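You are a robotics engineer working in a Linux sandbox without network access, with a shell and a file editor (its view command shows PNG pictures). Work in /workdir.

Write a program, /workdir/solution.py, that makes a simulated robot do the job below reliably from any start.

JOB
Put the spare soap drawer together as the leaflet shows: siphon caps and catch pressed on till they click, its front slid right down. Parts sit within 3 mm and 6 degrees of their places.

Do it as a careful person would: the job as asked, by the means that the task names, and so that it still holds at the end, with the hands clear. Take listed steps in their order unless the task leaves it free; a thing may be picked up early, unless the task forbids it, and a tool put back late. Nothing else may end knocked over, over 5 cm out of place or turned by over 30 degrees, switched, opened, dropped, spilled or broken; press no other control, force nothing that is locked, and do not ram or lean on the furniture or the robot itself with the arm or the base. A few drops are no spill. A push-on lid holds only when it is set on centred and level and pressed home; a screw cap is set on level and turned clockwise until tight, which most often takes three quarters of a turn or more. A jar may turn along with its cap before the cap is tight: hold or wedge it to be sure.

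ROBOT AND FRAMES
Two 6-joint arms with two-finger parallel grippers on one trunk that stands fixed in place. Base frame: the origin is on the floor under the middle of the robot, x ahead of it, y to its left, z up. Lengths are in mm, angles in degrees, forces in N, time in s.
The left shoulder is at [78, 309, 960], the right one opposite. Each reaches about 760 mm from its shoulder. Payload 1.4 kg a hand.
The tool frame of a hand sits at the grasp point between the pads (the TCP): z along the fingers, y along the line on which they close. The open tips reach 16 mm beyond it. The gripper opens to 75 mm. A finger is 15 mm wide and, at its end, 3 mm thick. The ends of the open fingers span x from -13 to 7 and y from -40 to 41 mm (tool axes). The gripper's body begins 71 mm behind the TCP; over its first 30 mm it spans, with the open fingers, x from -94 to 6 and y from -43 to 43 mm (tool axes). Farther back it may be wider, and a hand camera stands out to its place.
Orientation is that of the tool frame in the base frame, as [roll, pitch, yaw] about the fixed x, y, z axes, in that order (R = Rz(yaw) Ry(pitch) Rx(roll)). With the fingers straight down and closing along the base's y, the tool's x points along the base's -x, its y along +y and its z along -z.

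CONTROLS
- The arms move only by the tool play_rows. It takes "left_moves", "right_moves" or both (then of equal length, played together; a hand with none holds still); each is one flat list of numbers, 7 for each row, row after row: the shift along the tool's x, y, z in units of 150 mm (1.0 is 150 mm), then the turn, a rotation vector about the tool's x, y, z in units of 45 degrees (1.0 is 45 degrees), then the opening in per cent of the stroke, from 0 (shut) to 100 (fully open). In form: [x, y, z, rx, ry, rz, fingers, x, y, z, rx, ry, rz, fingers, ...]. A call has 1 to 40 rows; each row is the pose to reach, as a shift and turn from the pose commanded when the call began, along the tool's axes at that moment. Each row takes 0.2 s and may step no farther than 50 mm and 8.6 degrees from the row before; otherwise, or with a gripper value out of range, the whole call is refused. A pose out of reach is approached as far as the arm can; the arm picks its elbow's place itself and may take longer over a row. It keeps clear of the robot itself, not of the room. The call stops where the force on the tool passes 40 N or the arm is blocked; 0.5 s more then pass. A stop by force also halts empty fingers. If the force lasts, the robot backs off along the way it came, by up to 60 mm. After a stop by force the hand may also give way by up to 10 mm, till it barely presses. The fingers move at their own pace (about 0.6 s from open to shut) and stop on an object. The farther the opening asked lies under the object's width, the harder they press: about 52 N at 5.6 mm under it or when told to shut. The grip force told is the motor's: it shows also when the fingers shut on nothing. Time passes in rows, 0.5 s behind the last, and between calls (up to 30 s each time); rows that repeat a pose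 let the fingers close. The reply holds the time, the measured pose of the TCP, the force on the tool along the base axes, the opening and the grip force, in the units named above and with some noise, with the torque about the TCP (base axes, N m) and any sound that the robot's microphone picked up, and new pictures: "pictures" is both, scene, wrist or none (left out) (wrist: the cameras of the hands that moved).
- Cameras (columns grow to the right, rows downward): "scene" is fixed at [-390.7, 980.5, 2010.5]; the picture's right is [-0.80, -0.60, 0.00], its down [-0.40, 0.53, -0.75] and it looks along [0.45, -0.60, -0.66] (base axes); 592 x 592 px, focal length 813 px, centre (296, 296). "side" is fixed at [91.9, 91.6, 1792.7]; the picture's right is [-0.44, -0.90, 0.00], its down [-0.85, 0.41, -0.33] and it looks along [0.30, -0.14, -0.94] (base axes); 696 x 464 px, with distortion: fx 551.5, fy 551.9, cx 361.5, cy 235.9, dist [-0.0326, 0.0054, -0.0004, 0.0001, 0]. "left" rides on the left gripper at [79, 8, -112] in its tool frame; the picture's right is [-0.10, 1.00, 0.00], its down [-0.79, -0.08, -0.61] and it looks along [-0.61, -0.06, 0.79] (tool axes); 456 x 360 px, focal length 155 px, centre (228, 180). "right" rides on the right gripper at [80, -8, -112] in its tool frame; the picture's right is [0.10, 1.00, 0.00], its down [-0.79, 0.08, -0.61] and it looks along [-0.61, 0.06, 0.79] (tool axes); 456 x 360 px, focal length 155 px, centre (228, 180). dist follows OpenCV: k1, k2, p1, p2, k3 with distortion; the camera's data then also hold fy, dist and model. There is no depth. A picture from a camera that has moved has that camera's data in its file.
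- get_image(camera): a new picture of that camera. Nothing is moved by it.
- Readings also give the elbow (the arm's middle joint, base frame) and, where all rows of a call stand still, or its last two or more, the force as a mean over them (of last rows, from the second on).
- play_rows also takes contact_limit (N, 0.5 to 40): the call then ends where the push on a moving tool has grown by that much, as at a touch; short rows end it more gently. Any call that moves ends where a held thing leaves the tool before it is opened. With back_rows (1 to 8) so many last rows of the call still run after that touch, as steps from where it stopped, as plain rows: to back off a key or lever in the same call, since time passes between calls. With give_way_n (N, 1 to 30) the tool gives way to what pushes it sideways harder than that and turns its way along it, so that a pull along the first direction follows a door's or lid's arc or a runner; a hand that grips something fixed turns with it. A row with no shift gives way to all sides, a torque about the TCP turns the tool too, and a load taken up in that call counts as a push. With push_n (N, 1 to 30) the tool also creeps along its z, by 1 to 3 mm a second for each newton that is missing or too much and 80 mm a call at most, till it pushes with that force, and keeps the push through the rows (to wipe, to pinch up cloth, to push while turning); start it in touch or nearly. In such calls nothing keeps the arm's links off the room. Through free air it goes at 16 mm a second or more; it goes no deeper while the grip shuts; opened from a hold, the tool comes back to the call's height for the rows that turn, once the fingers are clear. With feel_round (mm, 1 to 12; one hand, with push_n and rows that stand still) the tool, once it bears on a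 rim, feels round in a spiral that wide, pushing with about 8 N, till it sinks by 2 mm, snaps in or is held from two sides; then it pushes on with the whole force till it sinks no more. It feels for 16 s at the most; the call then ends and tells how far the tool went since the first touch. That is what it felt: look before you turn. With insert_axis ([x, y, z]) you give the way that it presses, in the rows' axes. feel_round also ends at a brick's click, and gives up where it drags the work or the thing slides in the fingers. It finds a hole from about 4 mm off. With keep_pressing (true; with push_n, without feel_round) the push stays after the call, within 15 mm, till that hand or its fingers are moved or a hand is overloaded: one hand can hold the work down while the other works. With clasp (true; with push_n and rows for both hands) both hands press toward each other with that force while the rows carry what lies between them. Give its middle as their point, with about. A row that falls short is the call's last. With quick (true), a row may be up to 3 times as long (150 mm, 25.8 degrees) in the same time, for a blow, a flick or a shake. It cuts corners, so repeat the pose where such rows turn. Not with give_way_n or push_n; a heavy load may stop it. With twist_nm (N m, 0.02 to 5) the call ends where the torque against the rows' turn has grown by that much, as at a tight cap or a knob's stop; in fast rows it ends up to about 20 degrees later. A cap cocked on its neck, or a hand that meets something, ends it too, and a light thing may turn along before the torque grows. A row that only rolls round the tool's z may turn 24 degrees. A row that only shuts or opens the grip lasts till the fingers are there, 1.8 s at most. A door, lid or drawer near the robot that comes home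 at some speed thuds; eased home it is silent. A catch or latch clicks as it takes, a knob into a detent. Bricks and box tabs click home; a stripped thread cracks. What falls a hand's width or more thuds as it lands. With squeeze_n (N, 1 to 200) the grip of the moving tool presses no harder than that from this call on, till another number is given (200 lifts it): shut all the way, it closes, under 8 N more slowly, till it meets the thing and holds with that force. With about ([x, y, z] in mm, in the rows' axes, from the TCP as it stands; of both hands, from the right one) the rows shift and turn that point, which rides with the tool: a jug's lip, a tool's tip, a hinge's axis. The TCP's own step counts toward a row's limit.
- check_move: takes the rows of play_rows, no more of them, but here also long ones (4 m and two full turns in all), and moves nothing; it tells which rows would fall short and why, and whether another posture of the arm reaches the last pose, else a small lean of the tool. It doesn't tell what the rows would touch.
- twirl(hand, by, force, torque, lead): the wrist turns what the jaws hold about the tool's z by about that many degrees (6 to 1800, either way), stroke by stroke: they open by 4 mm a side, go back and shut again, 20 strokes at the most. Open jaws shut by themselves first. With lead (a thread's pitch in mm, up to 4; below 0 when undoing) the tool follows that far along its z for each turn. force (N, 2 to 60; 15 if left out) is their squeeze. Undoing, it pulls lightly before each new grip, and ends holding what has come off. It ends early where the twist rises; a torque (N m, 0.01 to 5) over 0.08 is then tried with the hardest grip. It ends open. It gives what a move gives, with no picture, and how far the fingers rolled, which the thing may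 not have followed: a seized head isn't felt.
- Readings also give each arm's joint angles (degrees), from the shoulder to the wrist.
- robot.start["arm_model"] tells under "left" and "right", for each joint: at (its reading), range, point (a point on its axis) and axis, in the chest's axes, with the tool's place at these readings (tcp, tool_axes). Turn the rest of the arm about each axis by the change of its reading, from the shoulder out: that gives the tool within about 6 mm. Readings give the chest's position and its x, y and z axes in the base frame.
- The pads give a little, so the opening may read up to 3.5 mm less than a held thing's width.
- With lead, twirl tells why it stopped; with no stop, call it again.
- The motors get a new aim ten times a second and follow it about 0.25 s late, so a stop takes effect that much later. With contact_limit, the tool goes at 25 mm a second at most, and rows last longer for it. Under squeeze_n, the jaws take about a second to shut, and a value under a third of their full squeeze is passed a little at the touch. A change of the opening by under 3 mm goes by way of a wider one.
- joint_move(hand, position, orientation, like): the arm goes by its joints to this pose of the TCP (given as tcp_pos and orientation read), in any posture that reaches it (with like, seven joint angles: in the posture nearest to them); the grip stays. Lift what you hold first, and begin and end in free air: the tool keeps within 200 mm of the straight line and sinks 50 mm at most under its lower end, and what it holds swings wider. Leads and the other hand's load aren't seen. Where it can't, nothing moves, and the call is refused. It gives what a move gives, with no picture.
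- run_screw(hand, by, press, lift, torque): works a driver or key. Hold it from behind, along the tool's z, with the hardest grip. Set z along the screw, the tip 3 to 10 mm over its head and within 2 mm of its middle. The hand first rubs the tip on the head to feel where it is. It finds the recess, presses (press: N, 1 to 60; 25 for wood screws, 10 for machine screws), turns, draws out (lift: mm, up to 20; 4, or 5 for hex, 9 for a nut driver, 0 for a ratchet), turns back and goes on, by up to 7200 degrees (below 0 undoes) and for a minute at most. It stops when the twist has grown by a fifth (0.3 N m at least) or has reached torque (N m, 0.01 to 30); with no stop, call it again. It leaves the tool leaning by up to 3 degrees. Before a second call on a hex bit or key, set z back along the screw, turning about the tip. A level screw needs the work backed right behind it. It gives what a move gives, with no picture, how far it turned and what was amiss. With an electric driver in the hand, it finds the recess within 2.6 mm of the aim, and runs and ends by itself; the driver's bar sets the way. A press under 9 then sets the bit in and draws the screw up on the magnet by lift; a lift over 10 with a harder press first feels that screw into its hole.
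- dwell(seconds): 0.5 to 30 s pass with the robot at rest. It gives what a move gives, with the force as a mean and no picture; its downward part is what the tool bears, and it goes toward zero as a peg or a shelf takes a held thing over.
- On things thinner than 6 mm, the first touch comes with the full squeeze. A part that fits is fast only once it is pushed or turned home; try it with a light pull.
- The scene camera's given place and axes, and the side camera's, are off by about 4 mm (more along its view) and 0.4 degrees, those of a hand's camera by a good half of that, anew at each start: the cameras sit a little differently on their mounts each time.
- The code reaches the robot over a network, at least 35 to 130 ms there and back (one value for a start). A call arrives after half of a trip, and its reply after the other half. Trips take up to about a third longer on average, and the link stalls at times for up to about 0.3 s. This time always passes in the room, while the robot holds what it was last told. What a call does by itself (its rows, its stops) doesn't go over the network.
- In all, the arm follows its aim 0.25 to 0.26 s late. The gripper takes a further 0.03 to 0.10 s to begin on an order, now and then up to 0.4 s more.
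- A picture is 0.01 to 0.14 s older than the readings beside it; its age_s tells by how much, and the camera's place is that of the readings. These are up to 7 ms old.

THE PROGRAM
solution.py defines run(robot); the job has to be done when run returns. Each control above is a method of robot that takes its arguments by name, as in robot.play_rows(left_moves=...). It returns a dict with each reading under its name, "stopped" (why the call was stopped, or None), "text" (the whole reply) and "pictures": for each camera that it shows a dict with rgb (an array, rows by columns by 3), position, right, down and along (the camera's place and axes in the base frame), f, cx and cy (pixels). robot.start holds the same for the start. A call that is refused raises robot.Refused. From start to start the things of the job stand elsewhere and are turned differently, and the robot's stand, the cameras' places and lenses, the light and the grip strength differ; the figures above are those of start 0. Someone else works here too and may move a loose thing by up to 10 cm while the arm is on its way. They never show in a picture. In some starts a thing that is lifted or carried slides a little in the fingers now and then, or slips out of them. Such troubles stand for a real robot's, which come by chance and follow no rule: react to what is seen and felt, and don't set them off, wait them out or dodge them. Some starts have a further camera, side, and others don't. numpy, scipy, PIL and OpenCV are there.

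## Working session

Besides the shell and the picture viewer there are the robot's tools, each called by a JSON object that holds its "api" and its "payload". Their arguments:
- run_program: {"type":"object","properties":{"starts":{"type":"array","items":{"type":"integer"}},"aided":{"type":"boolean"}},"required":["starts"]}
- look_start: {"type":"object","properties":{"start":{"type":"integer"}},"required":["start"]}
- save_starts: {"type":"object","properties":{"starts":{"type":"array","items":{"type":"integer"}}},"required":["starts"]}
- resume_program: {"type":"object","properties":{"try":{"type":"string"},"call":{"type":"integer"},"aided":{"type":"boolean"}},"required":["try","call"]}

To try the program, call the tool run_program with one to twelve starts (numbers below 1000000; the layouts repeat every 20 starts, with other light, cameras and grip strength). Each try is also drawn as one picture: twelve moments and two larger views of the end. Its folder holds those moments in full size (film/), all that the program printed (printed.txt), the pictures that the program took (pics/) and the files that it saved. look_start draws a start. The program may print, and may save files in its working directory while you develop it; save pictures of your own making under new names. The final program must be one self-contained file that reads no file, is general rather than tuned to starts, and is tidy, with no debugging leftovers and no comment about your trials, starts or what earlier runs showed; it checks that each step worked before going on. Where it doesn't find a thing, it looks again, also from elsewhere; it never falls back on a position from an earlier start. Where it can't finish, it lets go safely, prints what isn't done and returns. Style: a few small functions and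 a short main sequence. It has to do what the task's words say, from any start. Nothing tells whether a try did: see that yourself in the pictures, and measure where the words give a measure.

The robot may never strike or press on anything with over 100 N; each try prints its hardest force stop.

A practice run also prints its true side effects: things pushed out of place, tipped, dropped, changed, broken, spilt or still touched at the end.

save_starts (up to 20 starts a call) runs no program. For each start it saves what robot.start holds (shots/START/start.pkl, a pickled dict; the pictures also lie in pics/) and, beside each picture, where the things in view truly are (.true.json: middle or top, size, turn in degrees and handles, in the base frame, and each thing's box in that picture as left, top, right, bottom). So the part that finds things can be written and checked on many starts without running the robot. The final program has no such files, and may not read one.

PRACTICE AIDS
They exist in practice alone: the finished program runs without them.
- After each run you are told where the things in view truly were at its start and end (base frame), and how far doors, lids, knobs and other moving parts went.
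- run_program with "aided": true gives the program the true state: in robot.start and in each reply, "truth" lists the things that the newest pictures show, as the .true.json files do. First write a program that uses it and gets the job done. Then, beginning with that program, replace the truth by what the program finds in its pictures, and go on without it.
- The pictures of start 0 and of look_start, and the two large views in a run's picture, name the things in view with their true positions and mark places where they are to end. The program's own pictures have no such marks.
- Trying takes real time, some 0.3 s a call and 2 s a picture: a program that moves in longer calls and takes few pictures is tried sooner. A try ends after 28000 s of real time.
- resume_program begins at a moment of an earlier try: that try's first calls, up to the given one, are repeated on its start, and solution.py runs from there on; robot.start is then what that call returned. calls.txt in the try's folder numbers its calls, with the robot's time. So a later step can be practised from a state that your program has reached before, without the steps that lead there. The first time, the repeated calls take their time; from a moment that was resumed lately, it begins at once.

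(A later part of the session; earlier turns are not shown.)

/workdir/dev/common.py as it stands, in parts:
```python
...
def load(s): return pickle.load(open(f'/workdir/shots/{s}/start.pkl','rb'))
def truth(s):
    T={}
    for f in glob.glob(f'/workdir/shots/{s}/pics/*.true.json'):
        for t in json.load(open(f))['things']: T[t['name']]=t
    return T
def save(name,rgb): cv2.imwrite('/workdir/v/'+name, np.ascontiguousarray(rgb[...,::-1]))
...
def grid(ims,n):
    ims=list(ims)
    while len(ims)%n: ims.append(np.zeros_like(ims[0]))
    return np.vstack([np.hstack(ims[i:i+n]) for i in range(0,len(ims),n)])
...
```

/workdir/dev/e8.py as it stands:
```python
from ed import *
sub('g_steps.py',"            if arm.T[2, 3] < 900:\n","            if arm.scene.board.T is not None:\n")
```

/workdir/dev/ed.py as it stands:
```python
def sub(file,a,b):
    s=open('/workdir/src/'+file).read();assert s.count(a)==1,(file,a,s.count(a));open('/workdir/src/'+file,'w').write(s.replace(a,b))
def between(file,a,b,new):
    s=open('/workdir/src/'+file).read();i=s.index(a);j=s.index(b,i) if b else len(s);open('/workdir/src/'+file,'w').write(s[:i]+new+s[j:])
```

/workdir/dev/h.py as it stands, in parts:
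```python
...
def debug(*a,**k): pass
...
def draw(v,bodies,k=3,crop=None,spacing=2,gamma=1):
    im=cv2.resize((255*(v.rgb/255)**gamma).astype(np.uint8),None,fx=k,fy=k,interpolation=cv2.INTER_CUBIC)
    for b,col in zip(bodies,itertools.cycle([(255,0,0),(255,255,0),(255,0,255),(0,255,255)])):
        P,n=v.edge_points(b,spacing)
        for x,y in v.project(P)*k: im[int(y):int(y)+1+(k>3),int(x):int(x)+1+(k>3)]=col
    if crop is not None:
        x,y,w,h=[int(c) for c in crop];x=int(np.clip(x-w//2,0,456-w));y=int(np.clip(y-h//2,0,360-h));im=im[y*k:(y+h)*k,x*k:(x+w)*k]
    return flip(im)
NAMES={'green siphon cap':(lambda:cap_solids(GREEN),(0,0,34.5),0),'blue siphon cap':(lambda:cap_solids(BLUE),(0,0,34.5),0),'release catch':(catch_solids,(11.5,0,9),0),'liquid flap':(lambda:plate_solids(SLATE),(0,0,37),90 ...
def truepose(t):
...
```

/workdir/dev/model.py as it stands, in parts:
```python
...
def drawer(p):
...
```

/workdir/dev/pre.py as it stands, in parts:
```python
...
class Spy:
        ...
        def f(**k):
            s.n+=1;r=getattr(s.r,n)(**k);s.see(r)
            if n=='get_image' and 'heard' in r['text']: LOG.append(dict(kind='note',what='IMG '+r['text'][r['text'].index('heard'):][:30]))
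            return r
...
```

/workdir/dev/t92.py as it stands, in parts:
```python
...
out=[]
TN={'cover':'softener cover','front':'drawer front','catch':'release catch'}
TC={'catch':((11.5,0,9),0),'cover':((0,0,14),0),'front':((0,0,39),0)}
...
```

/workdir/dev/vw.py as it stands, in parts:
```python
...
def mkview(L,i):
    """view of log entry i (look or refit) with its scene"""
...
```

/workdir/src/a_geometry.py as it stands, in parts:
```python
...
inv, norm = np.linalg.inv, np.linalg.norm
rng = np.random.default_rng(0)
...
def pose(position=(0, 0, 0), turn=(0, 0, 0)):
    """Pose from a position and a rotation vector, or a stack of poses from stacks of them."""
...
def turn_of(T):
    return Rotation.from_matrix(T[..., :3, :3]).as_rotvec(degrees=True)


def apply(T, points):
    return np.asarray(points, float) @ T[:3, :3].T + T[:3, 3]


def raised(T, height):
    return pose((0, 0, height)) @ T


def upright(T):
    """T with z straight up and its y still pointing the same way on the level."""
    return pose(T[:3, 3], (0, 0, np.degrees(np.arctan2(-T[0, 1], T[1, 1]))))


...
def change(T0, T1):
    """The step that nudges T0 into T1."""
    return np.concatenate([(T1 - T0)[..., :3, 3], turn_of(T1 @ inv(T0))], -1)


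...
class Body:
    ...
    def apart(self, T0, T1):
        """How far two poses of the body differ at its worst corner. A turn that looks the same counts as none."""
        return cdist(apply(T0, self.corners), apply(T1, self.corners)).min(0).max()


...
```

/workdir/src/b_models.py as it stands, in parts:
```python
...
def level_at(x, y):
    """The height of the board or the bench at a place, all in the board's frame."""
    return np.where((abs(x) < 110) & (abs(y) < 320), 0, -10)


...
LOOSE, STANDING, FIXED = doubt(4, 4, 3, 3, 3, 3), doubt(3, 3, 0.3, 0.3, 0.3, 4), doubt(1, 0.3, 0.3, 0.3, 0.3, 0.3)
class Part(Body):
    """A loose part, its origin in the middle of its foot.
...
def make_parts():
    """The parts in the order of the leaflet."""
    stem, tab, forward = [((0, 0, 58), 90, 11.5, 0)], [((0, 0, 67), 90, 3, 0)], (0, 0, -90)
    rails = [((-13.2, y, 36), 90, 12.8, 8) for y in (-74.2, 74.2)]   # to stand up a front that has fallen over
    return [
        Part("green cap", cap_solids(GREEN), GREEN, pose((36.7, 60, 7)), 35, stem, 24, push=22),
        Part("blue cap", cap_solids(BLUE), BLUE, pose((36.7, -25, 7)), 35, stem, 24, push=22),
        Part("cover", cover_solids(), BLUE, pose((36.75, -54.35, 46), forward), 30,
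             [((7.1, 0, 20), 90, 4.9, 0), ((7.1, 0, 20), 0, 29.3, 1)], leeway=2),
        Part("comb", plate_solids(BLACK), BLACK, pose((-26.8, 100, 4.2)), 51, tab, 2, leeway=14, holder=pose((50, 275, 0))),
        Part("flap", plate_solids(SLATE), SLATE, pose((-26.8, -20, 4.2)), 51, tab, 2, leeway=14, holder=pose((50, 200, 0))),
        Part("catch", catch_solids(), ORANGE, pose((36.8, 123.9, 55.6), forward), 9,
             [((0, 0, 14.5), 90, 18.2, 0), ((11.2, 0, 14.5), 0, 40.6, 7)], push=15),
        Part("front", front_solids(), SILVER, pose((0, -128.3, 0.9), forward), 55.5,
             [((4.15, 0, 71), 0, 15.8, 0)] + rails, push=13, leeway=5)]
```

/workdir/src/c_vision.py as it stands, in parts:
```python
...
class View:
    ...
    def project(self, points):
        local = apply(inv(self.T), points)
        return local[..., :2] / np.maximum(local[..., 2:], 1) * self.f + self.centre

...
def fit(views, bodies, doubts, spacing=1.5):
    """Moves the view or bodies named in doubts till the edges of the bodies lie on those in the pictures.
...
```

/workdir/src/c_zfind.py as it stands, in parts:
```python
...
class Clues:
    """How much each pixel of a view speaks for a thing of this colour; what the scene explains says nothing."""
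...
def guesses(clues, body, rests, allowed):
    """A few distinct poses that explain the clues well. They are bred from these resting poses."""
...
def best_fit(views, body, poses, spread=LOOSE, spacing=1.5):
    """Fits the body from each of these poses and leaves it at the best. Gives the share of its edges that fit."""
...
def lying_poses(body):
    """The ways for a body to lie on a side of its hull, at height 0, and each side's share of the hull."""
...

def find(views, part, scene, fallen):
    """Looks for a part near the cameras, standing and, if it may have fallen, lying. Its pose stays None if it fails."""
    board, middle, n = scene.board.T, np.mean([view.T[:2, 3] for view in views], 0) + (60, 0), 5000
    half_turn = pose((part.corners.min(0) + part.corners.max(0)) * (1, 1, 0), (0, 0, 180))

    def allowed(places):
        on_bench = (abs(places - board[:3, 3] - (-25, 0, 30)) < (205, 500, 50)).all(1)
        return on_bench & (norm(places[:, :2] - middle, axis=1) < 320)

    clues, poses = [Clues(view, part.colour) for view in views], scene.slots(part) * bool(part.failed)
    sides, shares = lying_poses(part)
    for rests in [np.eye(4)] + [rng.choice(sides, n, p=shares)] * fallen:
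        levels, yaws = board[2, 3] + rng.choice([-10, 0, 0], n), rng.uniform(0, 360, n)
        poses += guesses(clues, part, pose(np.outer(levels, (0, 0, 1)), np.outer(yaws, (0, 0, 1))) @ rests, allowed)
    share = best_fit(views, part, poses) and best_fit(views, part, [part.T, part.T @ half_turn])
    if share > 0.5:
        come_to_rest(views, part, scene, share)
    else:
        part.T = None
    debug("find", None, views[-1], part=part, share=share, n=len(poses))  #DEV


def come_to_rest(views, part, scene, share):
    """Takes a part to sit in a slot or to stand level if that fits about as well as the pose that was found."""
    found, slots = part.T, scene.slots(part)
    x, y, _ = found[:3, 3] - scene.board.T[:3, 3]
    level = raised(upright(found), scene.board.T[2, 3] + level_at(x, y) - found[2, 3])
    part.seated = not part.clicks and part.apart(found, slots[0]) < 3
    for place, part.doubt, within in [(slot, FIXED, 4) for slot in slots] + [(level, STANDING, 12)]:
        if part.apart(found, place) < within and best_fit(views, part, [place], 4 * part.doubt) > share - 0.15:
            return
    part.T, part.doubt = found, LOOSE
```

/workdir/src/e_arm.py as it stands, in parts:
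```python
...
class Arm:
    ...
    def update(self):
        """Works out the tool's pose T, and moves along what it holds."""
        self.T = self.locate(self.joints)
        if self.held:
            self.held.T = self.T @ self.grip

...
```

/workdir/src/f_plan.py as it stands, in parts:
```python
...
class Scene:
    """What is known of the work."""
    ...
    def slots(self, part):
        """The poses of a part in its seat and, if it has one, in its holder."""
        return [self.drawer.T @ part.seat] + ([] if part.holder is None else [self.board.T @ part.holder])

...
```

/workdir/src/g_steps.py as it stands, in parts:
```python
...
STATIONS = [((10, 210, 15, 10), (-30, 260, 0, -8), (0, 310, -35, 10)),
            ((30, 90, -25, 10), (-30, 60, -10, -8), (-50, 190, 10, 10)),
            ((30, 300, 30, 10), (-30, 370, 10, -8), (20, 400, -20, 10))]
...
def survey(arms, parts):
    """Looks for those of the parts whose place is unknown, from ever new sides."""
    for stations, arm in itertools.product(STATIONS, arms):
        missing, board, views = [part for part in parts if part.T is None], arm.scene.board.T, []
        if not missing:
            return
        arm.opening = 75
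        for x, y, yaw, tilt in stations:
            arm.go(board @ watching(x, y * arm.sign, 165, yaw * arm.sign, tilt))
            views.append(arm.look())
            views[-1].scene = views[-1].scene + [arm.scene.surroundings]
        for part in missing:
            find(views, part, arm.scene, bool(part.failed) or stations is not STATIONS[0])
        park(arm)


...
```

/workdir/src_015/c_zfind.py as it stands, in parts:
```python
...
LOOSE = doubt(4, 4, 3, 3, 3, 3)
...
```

```bash
cd /workdir/dev && python - <<'E'
from ed import *
between('c_zfind.py','def find(views','def come_to_rest','''def way_round(views, part):
    """Tries the part as it was found and half turned, and leaves it the way that suits the single pictures better.

    Gives the share of its edges that fit, and how near the other way came, from 0 to 1."""
    half_turn, ways = pose((part.corners.min(0) + part.corners.max(0)) * (1, 1, 0), (0, 0, 180)), []
    for start in (part.T, part.T @ half_turn):
        share, merit, T = best_fit(views, part, [start]), 1, part.T
        for view in views * bool(share):
            part.T = T
            merit += max(0, fit([view], [part], {part: LOOSE / 9}).merits[0])
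        ways.append((merit, share, T))
    (rival, _, _), (merit, share, part.T) = sorted(ways, key=lambda way: way[0])
    return share, rival / merit * (len(part.twins) == 1)


def find(views, part, scene, attempt):
    """Looks for a part near the cameras, standing and, if it may have fallen, lying. Its pose stays None if it fails."""
    board, middle, n = scene.board.T, np.mean([view.T[:2, 3] for view in views], 0) + (60, 0), 5000

    def allowed(places):
        on_bench = (abs(places - board[:3, 3] - (-25, 0, 30)) < (205, 500, 50)).all(1)
        return on_bench & (norm(places[:, :2] - middle, axis=1) < 320)

    clues, poses = [Clues(view, part.colour) for view in views], scene.slots(part) * bool(part.failed)
    sides, shares = lying_poses(part)
    for rests in [np.eye(4)] + [rng.choice(sides, n, p=shares)] * bool(attempt or part.failed):
        levels, yaws = board[2, 3] + rng.choice([-10, 0, 0], n), rng.uniform(0, 360, n)
        poses += guesses(clues, part, pose(np.outer(levels, (0, 0, 1)), np.outer(yaws, (0, 0, 1))) @ rests, allowed)
    share, unsure = way_round(views, part) if best_fit(views, part, poses) else (0, 1)
    if share > 0.5 and unsure < 0.8 + 0.1 * attempt:
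        come_to_rest(views, part, scene, share)
    else:
        part.T = None
    debug("find", None, views[-1], part=part, share=share, n=len(poses), unsure=unsure)  #DEV


''')
sub('g_steps.py','for stations, arm in itertools.product(STATIONS, arms):','for (attempt, stations), arm in itertools.product(enumerate(STATIONS), arms):')
sub('g_steps.py','bool(part.failed) or stations is not STATIONS[0])','attempt)')
E
cat ed.py; sed -n '/^def way_round/,/^def come_to_rest/p' ../src/c_zfind.py | tail -12
sed -i "s|f\" F{i}{e\['part'\]\[:5\]}:{e\['share'\]:.2f}\"|f\" F{i}{e['part'][:5]}:{e['share']:.2f}\"+(f\"?{e['unsure']:.2f}\" if e.get('unsure',0)>.7 else '')|" lg.py; python lg.py 27 3020,3002,3007,3033 | cut -c1-900
```

```text
def sub(file,a,b):
    s=open('/workdir/src/'+file).read();assert s.count(a)==1,(file,a,s.count(a));open('/workdir/src/'+file,'w').write(s.replace(a,b))
def between(file,a,b,new):
    s=open('/workdir/src/'+file).read();i=s.index(a);j=s.index(b,i) if b else len(s);open('/workdir/src/'+file,'w').write(s[:i]+new+s[j:])
    for rests in [np.eye(4)] + [rng.choice(sides, n, p=shares)] * bool(attempt or part.failed):
        levels, yaws = board[2, 3] + rng.choice([-10, 0, 0], n), rng.uniform(0, 360, n)
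        poses += guesses(clues, part, pose(np.outer(levels, (0, 0, 1)), np.outer(yaws, (0, 0, 1))) @ rests, allowed)
    share, unsure = way_round(views, part) if best_fit(views, part, poses) else (0, 1)
    if share > 0.5 and unsure < 0.8 + 0.1 * attempt:
        come_to_rest(views, part, scene, share)
    else:
        part.T = None
    debug("find", None, views[-1], part=part, share=share, n=len(poses), unsure=unsure)  #DEV


def come_to_rest(views, part, scene, share):
== start 3020 t 1213 cpu 183
 <2 board 0.81> F10green:0.75 F11blue :0.79 F13catch:0.69 F14front:0.86 F23cover:0.98t7
#26 green r5: s104:-0.5*
#115 blue  r4: s197:-1.9*
#208 cover l4 STOP:
#267 cover r4: s342:-1.1
#353 comb l4: s439:-0.6
#450 flap l11: s545:-0.3
#555 catch r4 STOP:
#608 catch l7: s669:-1.1* TROUBLE672 out of reach
#683 front r5 STOP:
#731 front r5: s790:52.1 s810:53.0 s829:52.9 s878:-1.8
== start 3002 t 1002 cpu 132
 <3 board 0.73> F11green:0.76t3 F12blue :0.74 F14catch:0.89 F15front:0.91 F24cover:0.97t12
#27 green r4: s80:33.6 s97:33.2 s118:33.1 s139:33.1 s160:33.1 s182:34.1 s221:0.2*
#232 blue  r3: s305:0.5*
#315 cover r5: s391:-0.1
#401 comb l3: s474:0.6
#484 flap l4: s559:-1.0
#569 catch r4: U596[-1.8 0.8 -3.1] s628:-2.4*
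#638 front r5 STOP:
#684 front r5: s763:0.1
== start 3007 t 1345 cpu 175
 <3 board 0.80> F11green:0.78t4 F12blue :0.74 F14catch:0.92 F15front:0.83 F24cover:0.96t11
#27 green l5: s109:0.7*
#119 blue  r4: s190:0.3*
#201 cover l4 STOP:
#256 cover l4: s331:9.2 s370:-0.8
#381 comb l3: s451:-0.4
#460 flap l3: s536:-0.5
#546 catch l7: U568[-0.9 1.8 -4.2] TROUBLE569 the hand is caught on something F593catch:0.93
#596 catch l10: U619[-0.7 0.7 -3.0] s658:6.8 s681:7.0 s701:-1.6*
#710 front r5: s792:8.8 s832:6.4 s878:6.6 s920:6.9 G928[2.5 6.5 0.9] s942:56.4 s961:54.8 s981:55.6 s1022:0.8
== start 3033 t 1042 cpu 174
 <2 board 0.79> F10green:0.81 F11blue :0.82 F13catch:0.87 F14front:0.83 F23cover:0.96t5
#26 green r4: s108:-1.0*
#119 blue  r4: s193:-0.7*
#204 cover l4 STOP: L207[0.9 0.3][-6.2 5.8 -2.7]!6 L231[0.7 0.3][-4.5 -1.3 0.6]!6
#250 cover r7: s322:-0.3
#332 comb l4: s417:-0.3
#428 flap l8: s510:-0.3
#521 catch r5 STOP:
#574 catch l6: r609:0.47 s640:-0.6* r645:0.50
#650 front r5: s725:0.8
```

```bash
cd /workdir/dev && python lg.py 27 3002 1 0 230 | cut -c1-3000; python lg.py 27 3020 1 683 900 | cut -c1-3000;  python lg.py 27 3007 1 540 1100 | cut -c1-4000; python vw.py 27 5 100 3 3002:31,42,64,78,180r,204
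```

```text
== start 3002 t 1002 cpu 132
 <3 board 0.73> L4[0.7 0.7][2.1 -0.7 1.9] L6[0.7 0.9][-1.3 -0.4 1.0] L8[0.8 0.8][2.8 -0.4 -0.4] L10[0.8 0.8][-1.4 -0.1 -0.1] F11green:0.76t3 F12blue :0.74 F13cover:0.00 F14catch:0.89 F15front:0.91 L19[0.9 0.9][2.1 9.2 -0.1] L21[0.8 0.9][1.4 -1.6 -0.3] L23[0.9 0.8][-1.4 -1.0 0.9] F24cover:0.97t12
#27 green r4: L30[0.9 0.8][0.8 -1.9 0.9] r31:0.75 L41[1.0 1.0][0.0 0.0 0.0] r42:0.71 w10.6 L58[0.9 0.9][1.8 -1.0 -2.1] g59[0.1 0.0 0.1][1.9 4.5 2.2][0.72 0.65] r60:0.72 L71[0.9 0.9][0.0 -0.4 -0.2] g72[0.2 0.1 0.1][4.1 2.3 4.9][0.82 0.87] r73:0.82 s80:33.6 L84[1.0 0.9][-0.4 0.3 -0.5] g85[0.2 0.1 0.0][4.4 2.4 5.3][0.79 0.89] r86:0.79 s97:33.2 L101[0.9 0.9][-0.0 -0.0 -0.0] g102[0.2 0.0 0.1][4.0 1.9 4.7][0.77 0.87] r103:0.77 s118:33.1 L124[0.9 0.9][-0.8 1.6 0.1] g125[0.2 0.0 0.1][2.0 3.8 2.7][0.79 0.71] r126:0.79 s139:33.1 L145[0.9 0.9][-0.0 -0.3 0.4] g146[0.2 0.1 0.1][1.8 4.5 2.1][0.77 0.64] r147:0.77 s160:33.1 L164[0.9 0.9][-0.8 1.0 0.6] g165[0.2 -0.0 0.1][4.6 2.1 5.5][0.77 0.84] r166:0.77 s182:34.1 L189[0.9 0.9][0.3 -0.7 -0.5] g190[0.3 -0.1 0.2][4.9 1.9 5.7][0.75 0.85] r191:0.75 s221:0.2* L225[0.9 0.9][-0.3 -0.2 -0.0] r226:0.71 seat[-0.0 -0.0 0.0]
== start 3020 t 1213 cpu 183

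#683 front r5 STOP: L686[0.9 0.9][1.8 1.1 3.8] r687:0.79 L696[1.0 1.0][0.0 0.0 0.0] r697:0.86 w15.5 L714[0.8 0.9][-0.7 0.7 -0.3] g715[1.5 0.2 -0.4][-1.4 4.8 -3.4][0.69 0.77] r716:0.69
#731 front r5: L734[0.9 0.7][1.8 -0.6 6.9] r735:0.80 L744[1.0 1.0][0.0 0.0 0.0] r745:0.60 w15.6 L761[0.9 1.0][-0.4 0.7 -4.5] g762[1.6 -0.2 0.8][1.9 3.4 1.2][0.77 0.77] r763:0.77 L776[1.0 0.9][-0.0 -0.7 -0.8] g777[1.6 -0.8 0.7][1.9 2.9 1.1][0.73 0.75] r778:0.73 s790:52.1 L794[1.0 0.9][-0.2 -0.3 -0.7] g795[1.5 -0.7 0.7][1.9 3.4 1.1][0.73 0.74] r796:0.73 U803[0.1 0.0 0.4] s810:53.0 L815[1.0 0.9][-0.2 -0.9 -0.3] g816[1.6 -0.4 0.8][1.8 3.2 1.1][0.77 0.73] r817:0.77 s829:52.9 L834[0.9 0.9][0.2 -1.3 -0.4] g835[1.6 -0.7 0.8][1.8 2.5 1.1][0.74 0.74] r836:0.74 s878:-1.8 L882[0.9 1.0][-0.1 0.6 -0.4] r883:0.81 seat[-1.2 1.0 1.0]
== start 3007 t 1345 cpu 175
 L540[0.9 0.8][-0.5 -0.3 -0.9] r541:0.79 seat[-0.0 -0.5 -0.0]
#546 catch l7: L550[1.0 0.9][0.2 0.4 -0.5] r551:0.75 L558[1.0 1.0][0.0 0.0 0.0] r559:0.86 U568[-0.9 1.8 -4.2] TROUBLE569 the hand is caught on something L579[0.9 0.9][0.6 0.9 3.3] L581[0.9 0.9][2.3 -0.5 -1.0] L583[0.9 0.9][-0.4 -0.9 -0.4] F584catch:0.00 L588[1.0 0.9][0.8 0.1 1.9] L590[1.0 0.8][1.9 1.4 -0.4] L592[0.9 0.9][-0.2 0.5 0.2] F593catch:0.93
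#596 catch l10: L600[0.9 0.9][-0.9 2.7 -2.6] r601:0.76 L609[1.0 1.0][0.0 0.0 0.0] r610:0.89 U619[-0.7 0.7 -3.0] w16.8 L626[0.9 0.9][0.0 -1.7 2.3] g627[-1.1 -0.1 -0.1][-3.3 3.9 -4.8][0.71 0.70] r628:0.71 L639[0.9 0.9][-0.6 0.2 0.0] g640[-1.2 -0.2 -0.2][-3.4 3.9 -4.8][0.71 0.68] r641:0.71 s658:6.8 L664[0.9 0.9][-1.0 0.5 0.5] g665[-1.3 -0.2 -0.3][-3.4 3.9 -4.7][0.70 0.59] r666:0.70 U673[-0.9 0.1 -0.1] s681:7.0 L686[0.9 0.8][-0.4 0.5 0.3] g687[-1.3 -0.2 -0.3][-3.3 4.0 -4.9][0.68 0.63] r688:0.68 s701:-1.6* L705[0.9 0.9][-0.8 -1.1 -0.2] r706:0.81 seat[0.4 -0.5 0.6]
#710 front r5: L713[0.9 0.9][0.3 1.9 -0.2] r714:0.81 L723[1.0 1.0][0.0 0.0 0.0] r724:0.84 w15.5 L742[0.9 0.9][-0.4 -1.3 0.1] g743[0.9 0.1 0.4][0.9 3.2 -0.4][0.73 0.72] r744:0.73 L754[1.0 0.9][-0.2 0.8 -0.3] g755[0.8 -0.6 -0.5][1.1 3.1 0.6][0.69 0.72] r756:0.69 s792:8.8 L796[1.0 0.9][0.2 0.3 -0.6] g797[1.0 1.0 -0.2][1.3 7.4 0.0][0.65 0.65] r798:0.65 s832:6.4 U841[-1.0 -0.6 -0.7] L842[1.0 0.9][0.5 -0.3 0.4] g843[1.5 0.9 0.2][1.8 7.8 -0.5][0.67 0.68] r844:0.67 s878:6.6 L884[1.0 0.9][0.5 -0.1 0.4] g885[1.8 0.7 0.3][2.3 6.5 -0.2][0.64 0.69] r886:0.64 s920:6.9 L927[1.0 1.0][0.3 0.0 0.3] G928[2.5 6.5 0.9][2.5 6.5 0.9][0.61 0.70] r929:0.70 U936[0.3 0.4 -0.5] s942:56.4 L948[1.0 0.9][-0.6 1.3 -0.1] g949[0.1 0.3 -0.1][0.2 3.8 0.1][0.74 0.75] r950:0.74 s961:54.8 L965[1.0 0.9][0.6 -0.7 0.5] g966[0.6 0.1 0.2][0.7 4.0 -0.4][0.65 0.73] r967:0.65 s981:55.6 L987[1.0 0.9][0.3 -0.4 -0.4] g988[0.6 0.1 0.4][0.8 4.2 -0.3][0.73 0.73] r989:0.73 s1022:0.8 L1026[1.0 0.9][-0.1 0.1 -0.1] r1027:0.81 seat[-1.3 0.3 1.3]Traceback (most recent call last):
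  File "/workdir/dev/vw.py", line 24, in <module>
    for i in ii.split(','): ims.append(crop(L,int(i.rstrip('r')),k,size,i.endswith('r')))
                                       ~~~~^^^^^^^^^^^^^^^^^^^^^^^^^^^^^^^^^^^^^^^^^^^^^
  File "/workdir/dev/vw.py", line 15, in crop
    v=mkview(L,i);e=L[i];b=v.named.get(e.get('part') or v.a['held'])
  File "/workdir/dev/vw.py", line 7, in mkview
    a=L[j];sc=[];v=View(dict(rgb=e['rgb'],f=e['f'],cx=e['centre'][0],cy=e['centre'][1]),e['cam'],sc);v.named={}
                                 ~^^^^^^^
KeyError: 'rgb'
```

```bash
cd /workdir/dev && cat > t98.py <<'E'
from vw import *
# truth against belief for the held part
def tp(name,t):
    TC={'green cap':((0,0,34.5),0),'blue cap':((0,0,34.5),0),'catch':((11.5,0,9),0),'flap':((0,0,37),90),'comb':((0,0,37),90),'cover':((0,0,14),0),'front':((0,0,39),0)}
    return np.array(t['centre']),TC[name][0]
TN={'green cap':'green siphon cap','blue cap':'blue siphon cap','cover':'softener cover','comb':'lint comb','flap':'liquid flap','catch':'release catch','front':'drawer front'}
run,s,lo,hi=map(int,sys.argv[1:5]);L=log(run,s)
def things(e):
    t=e.get('truth') or [];return {x['name']:x for x in (t if isinstance(t,list) else t.get('things',[]))}
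O=None
for e in L:
    t=things(e)
    if 'liquid flap' in t: O=np.array(t['liquid flap']['centre'])-(50,200,0);O[2]=730;break
for i in range(lo,hi):
    if i<len(L) and L[i]['kind']=='refit':
        e=L[i];t=things(e).get(TN[e['part']]);B=e['poses'][0][1];T=e['pT']
        if t: c,o=tp(e['part'],t);print(i,e['part'],'belief',apply(T,o)-B[:3,3],'tilt',turn_of(T@inv(upright(T)))[:2],'yaw %.1f'%turn_of(upright(T))[2],'truth',c-O,t['tilt'],t['yaw'],'drawer',change(B,e['poses'][1][1])[[0,1,5]])
E
python t98.py 27 3002 27 230; python vw.py 27 5 100 3 3002:31,42,60,73,166r,191
```

```text
31 green cap belief [   7.39 -200.07   36.48] tilt [ 0.59 -3.33] yaw 81.8 truth [   5. -200.   34.] 0 -90.0 drawer [ 0.85  0.11 -0.04]
42 green cap belief [   7.9  -200.85   36.34] tilt [ 0.83 -3.98] yaw 81.8 truth [   5. -200.   34.] 0 -90.0 drawer [ 0.85  0.11 -0.04]
60 green cap belief [ 39.79  59.22 107.69] tilt [ 0.04 -0.5 ] yaw 89.9 truth [ 39.  56. 108.] 4 -8.0 drawer [ 0.61  0.18 -0.05]
73 green cap belief [36.88 60.21 80.38] tilt [ 0.13 -0.05] yaw 90.0 truth [37. 57. 80.] 4 -8.0 drawer [0.5  0.22 0.03]
86 green cap belief [37.41 60.25 80.32] tilt [ 0.02 -0.04] yaw 90.0 truth [37. 57. 80.] 4 -8.0 drawer [0.51 0.34 0.03]
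103 green cap belief [37.41 60.91 82.11] tilt [-0.07 -0.1 ] yaw 90.2 truth [37. 58. 82.] 4 -8.0 drawer [0.47 0.25 0.02]
126 green cap belief [35.95 59.04 82.97] tilt [-0.15  0.08] yaw 90.3 truth [35. 57. 83.] 4 -8.0 drawer [ 0.65  0.01 -0.02]
147 green cap belief [36.2  59.49 81.13] tilt [-0.04 -0.03] yaw 90.0 truth [36. 56. 81.] 4 -8.0 drawer [0.45 0.37 0.06]
166 green cap belief [37.14 60.7  83.03] tilt [0.06 0.08] yaw 90.2 truth [37. 58. 83.] 4 -8.0 drawer [0.58 0.2  0.01]
191 green cap belief [37.56 62.42 81.42] tilt [-0.04 -0.28] yaw 89.9 truth [37. 59. 81.] 4 -9.0 drawer [ 0.49  0.44 -0.02]
226 green cap belief [37.31 60.54 41.51] tilt [-0.27 -0.03] yaw 0.1 truth [37. 60. 42.] 0 -9.0 drawer [0.75 0.34 0.07]
```

View /workdir/v/a.png

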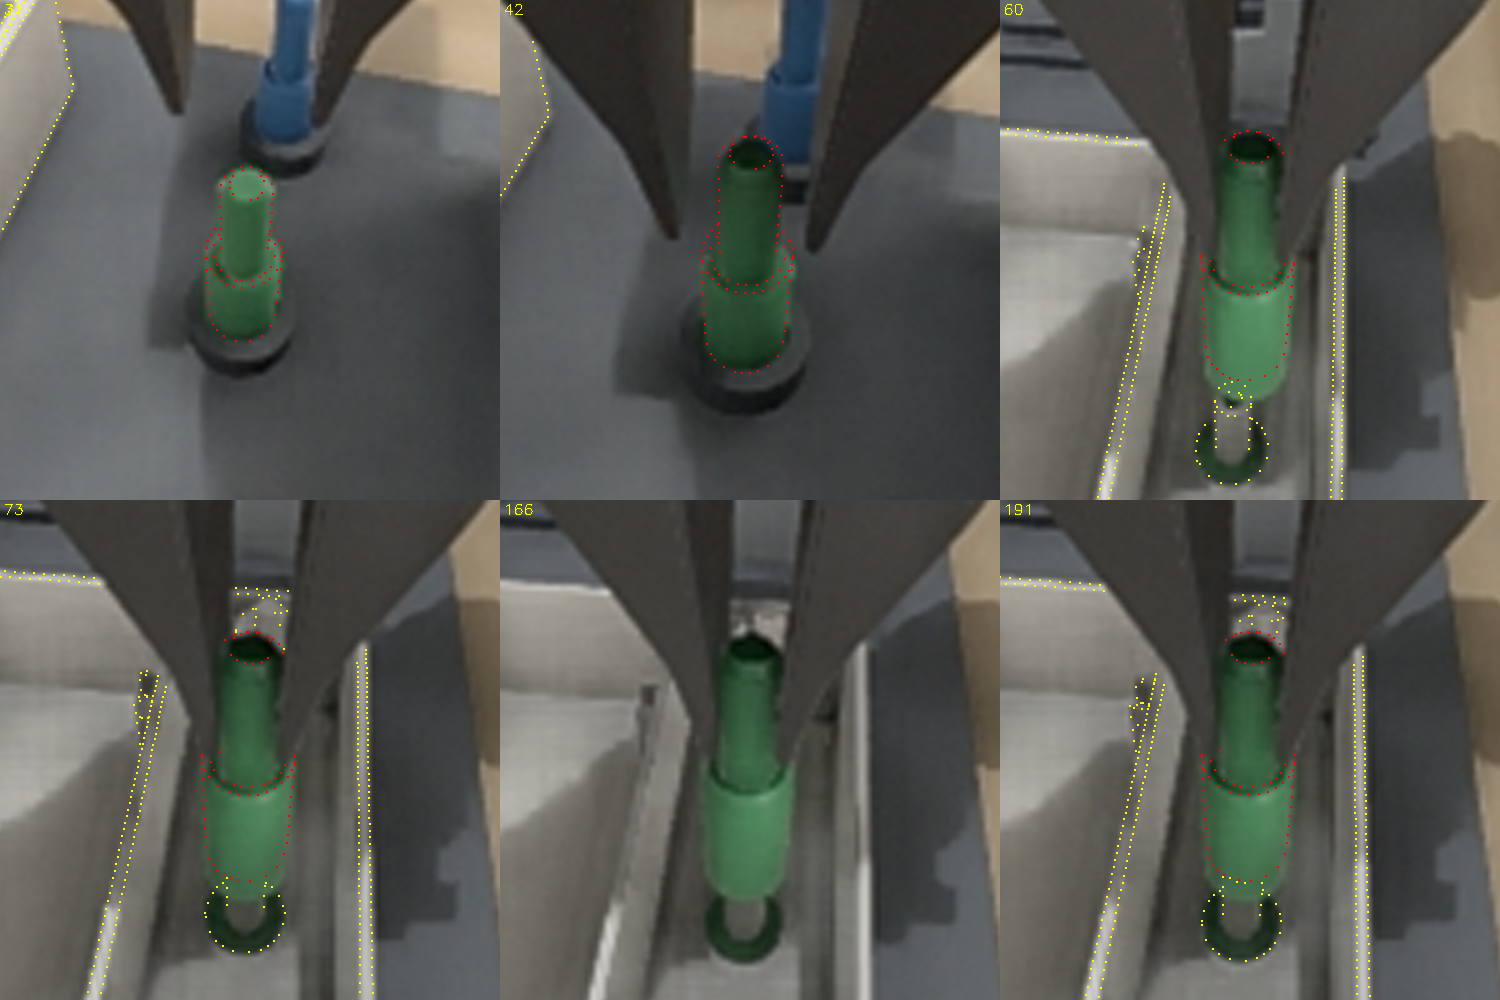

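```bash
cd /workdir/dev && python - <<'E'
from common import *
for s in range(20):
    T=truth(s);O=board(s)
    print(s,[ (np.array(T[n]['centre'])-O)[:2].tolist() for n in ('green siphon cap','blue siphon cap','lint comb') if n in T])
E
```

```text
0 [[5.0, -200.0], [49.0, -214.0], [50.0, 275.0]]
1 [[5.0, -200.0], [70.0, -200.0], [50.0, 275.0]]
2 [[5.0, -200.0], [70.0, -200.0], [50.0, 275.0]]
3 [[5.0, -200.0], [70.0, -200.0], [50.0, 275.0]]
4 [[5.0, -200.0], [70.0, -200.0], [50.0, 275.0]]
5 [[5.0, -200.0], [53.0, -220.0], [50.0, 275.0]]
6 [[5.0, -200.0], [70.0, -200.0], [50.0, 275.0]]
7 [[5.0, -200.0], [70.0, -200.0], [50.0, 275.0]]
8 [[5.0, -200.0], [70.0, -200.0], [50.0, 275.0]]
9 [[5.0, -200.0], [70.0, -200.0], [50.0, 275.0]]
10 [[-23.0, -204.0], [70.0, -200.0], [50.0, 275.0]]
11 [[5.0, -200.0], [70.0, -200.0], [50.0, 275.0]]
12 [[5.0, -200.0], [70.0, -200.0], [50.0, 275.0]]
13 [[5.0, -200.0], [70.0, -200.0], [50.0, 275.0]]
14 [[5.0, -200.0], [70.0, -200.0], [50.0, 275.0]]
15 [[24.0, -183.0], [70.0, -200.0], [50.0, 275.0]]
16 [[5.0, -200.0], [70.0, -200.0], [50.0, 275.0]]
17 [[-22.0, -194.0], [70.0, -200.0], [50.0, 275.0]]
18 [[5.0, -200.0], [70.0, -200.0], [50.0, 275.0]]
19 [[5.0, -200.0], [70.0, -200.0], [50.0, 275.0]]
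```

```bash
cd /workdir/dev && python - <<'E'
from ed import *
between('c_zfind.py','def come_to_rest',None,'''def come_to_rest(views, part, scene, share):
    """Takes a part to sit in a slot or to stand level if that fits about as well as the pose that was found."""
    found, (seat, *holders) = part.T, scene.slots(part)
    x, y, _ = found[:3, 3] - scene.board.T[:3, 3]
    level = raised(upright(found), scene.board.T[2, 3] + level_at(x, y) - found[2, 3])
    part.seated = not part.clicks and part.apart(found, seat) < 3
    places = [(seat, FIXED, 4)] + [(holder, FIXED, 10) for holder in holders] + [(level, STANDING, 12)]
    for place, part.doubt, within in places:
        if part.apart(found, place) < within and best_fit(views, part, [place], 4 * part.doubt) > share - 0.15:
            return
    part.T, part.doubt = found, LOOSE
''')
sub('b_models.py','35, stem, 24, push=22),\n        Part("blue','35, stem, 24, push=22, holder=pose((5, -200, 0))),\n        Part("blue')
sub('b_models.py','35, stem, 24, push=22),\n        Part("cover','35, stem, 24, push=22, holder=pose((70, -200, 0))),\n        Part("cover')
E
cat > t99.py <<'E'
# the real find on the first survey of logged runs
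from vw import *
TN={'green cap':'green siphon cap','blue cap':'blue siphon cap','catch':'release catch','front':'drawer front'}
TC={'green cap':(0,0,34.5),'blue cap':(0,0,34.5),'catch':(11.5,0,9),'front':(0,0,39)}
def things(e):
    t=e.get('truth') or [];return {x['name']:x for x in (t if isinstance(t,list) else t.get('things',[]))}
runs=[d for d in sorted(glob.glob('/workdir/runs/*')) if int(d.split('/')[-1][:3]) in map(int,sys.argv[1].split(','))][int(sys.argv[2])::2]
for d in runs:
    L=pickle.load(open(d+'/log.pkl','rb'));i0=[i for i,e in enumerate(L) if e['kind']=='find'][0];idx=[j for j in range(i0) if L[j]['kind']=='look'][-3:]
    sc=Scene();vs=[mkview(L,j) for j in idx];sc.board.T=sc.surroundings.T=vs[0].scene[0].T;sc.drawer.T=vs[-1].scene[1].T
    tr={};[tr.update(things(L[j])) for j in idx];O=board(int(d.split('start')[-1]))
    for p in sc.parts: p.T=sc.board.T@p.holder if p.name in('comb','flap') else None
    for v in vs: v.scene=sc.bodies+v.scene[-2:]+[sc.surroundings]
    line=d.split('/')[-1]
    for p in sc.parts:
        if p.name in TN and p.name in sys.argv[3]:
            find(vs,p,sc,0);t=tr.get(TN[p.name])
            if p.T is None or t is None: line+=f' {p.name}:None';continue
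            line+=f" {p.name}:{'F' if p.doubt is FIXED else 'S' if p.doubt is STANDING else 'LOOSE'} {(apply(p.T,TC[p.name])-sc.board.T[:3,3]-t['centre']+O).round(1)} t{np.degrees(np.arccos(p.T[2,2])):.0f}"+(f" y{(turn_of(upright(p.T))[2]-t['yaw']+180)%360-180:.0f}" if p.name in 'catch front' else '')
    print(line,flush=True)
E
(python t99.py 26,27 0 'green cap blue cap front' > f1.txt & python t99.py 26,27 1 'green cap blue cap front' > f2.txt; wait); cat f1.txt f2.txt
```

```text
026_start14 green cap:F [ 1.  -0.1  0.5] t0 blue cap:F [ 0.9 -0.3  0.6] t0 front:S [ 0.  -0.2  0.9] t0 y-0
026_start16 green cap:LOOSE [2.7 0.3 1.6] t5 blue cap:F [0.5 0.  0.5] t0 front:S [0.1 0.1 1.2] t0 y-0
026_start18 green cap:F [0.8 0.1 0.7] t0 blue cap:F [0.4 0.2 0.4] t0 front:S [0.3 0.3 0.6] t0 y0
027_start3002 green cap:F [ 1.2 -0.   0.7] t0 blue cap:S [1.  0.3 0.4] t0 front:S [ 0.7 -0.3  0.7] t1 y-0
027_start3007 green cap:F [ 1.1 -0.1  0.6] t0 blue cap:F [ 0.6 -0.1  0.6] t0 front:S [-0.2  0.2  1. ] t1 y0
027_start3009 green cap:F [ 0.2 -0.4  0.8] t0 blue cap:F [-0.  -0.3  0.7] t0 front:S [-0.3 -0.6  2.3] t1 y-0
027_start3017 green cap:S [0.9 0.  0.8] t0 blue cap:F [ 0.8 -0.   0.5] t0 front:S [-0.2 -0.1  1.7] t1 y-0
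027_start3020 green cap:F [ 0.5 -0.   0.4] t0 blue cap:S [ 1.4 -0.4  0.5] t0 front:S [-0.3 -0.4  1. ] t0 y0
027_start3030 green cap:S [0.8 0.2 0.7] t0 blue cap:S [0.7 0.1 0.3] t0 front:S [-0.2  0.1  0.4] t0 y-0
026_start15 green cap:S [0.3 0.2 0.5] t0 blue cap:F [0.  0.1 0.6] t0 front:S [-1.1  0.3  1.2] t0 y0
026_start17 green cap:S [ 1.  -0.1  0.7] t0 blue cap:F [ 0.7 -0.2  0.6] t0 front:S [-0.4 -0.3  1.5] t1 y0
026_start9 green cap:S [ 1.9 -0.9  0.7] t0 blue cap:LOOSE [-0.3 -1.1  3.9] t2 front:S [-1.1 -0.5  2.1] t1 y-0
027_start3003 green cap:F [0.8 0.1 0.8] t0 blue cap:F [0.3 0.  0.5] t0 front:S [0.5 0.7 0.5] t0 y1
027_start3008 green cap:F [ 0.7 -0.6  0.7] t0 blue cap:None front:S [ 0.4 -0.3  0.7] t0 y-0
027_start3016 green cap:F [ 0.8 -0.1  0.5] t0 blue cap:F [ 0.1 -0.2  0.4] t0 front:S [-0.3  0.2  0.7] t0 y-0
027_start3018 green cap:F [ 0.7 -0.   0.6] t0 blue cap:F [ 0.4 -0.   0.5] t0 front:S [0.2 0.2 0.9] t0 y0
027_start3021 green cap:F [ 0.6 -0.1  0.5] t0 blue cap:F [ 0.6 -0.2  0.4] t0 front:S [-0.2 -0.1  0.8] t1 y0
027_start3033 green cap:F [1.1 0.1 0.7] t0 blue cap:F [ 0.4 -0.   0.4] t0 front:S [-0.1  0.   0.9] t0 y0
```

```bash
cd /workdir/dev && cat > t100.py <<'E'
from vw import *
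ims=[]
for run,s in ((26,16),(27,3002),(26,9)):
    L=log(run,s);i0=[i for i,e in enumerate(L) if e['kind']=='find'][0];idx=[j for j in range(i0) if L[j]['kind']=='look'][-3:]
    sc=Scene();vs=[mkview(L,j) for j in idx];sc.board.T=sc.surroundings.T=vs[0].scene[0].T;sc.drawer.T=vs[-1].scene[1].T
    for v in vs: v.scene=sc.bodies+v.scene[-2:]+[sc.surroundings]
    p=sc.parts[0]
    for v in vs:
        p.T=sc.board.T@p.holder;f=fit([v],[p],{p:FIXED*4});c=v.project(apply(p.T,(0,0,35)))
        im=draw(v,[p,sc.surroundings],8,(c[0],c[1],60,60),spacing=1,gamma=.7);cv2.putText(im,f'{s} {f.shares[0]:.2f} {change(sc.board.T@p.holder,p.T)[:3].round(1)}',(3,14),0,.5,(255,255,0));ims.append(im)
save('a.png',grid(ims,3))
E
python t100.py
```

```text
(no output)
```

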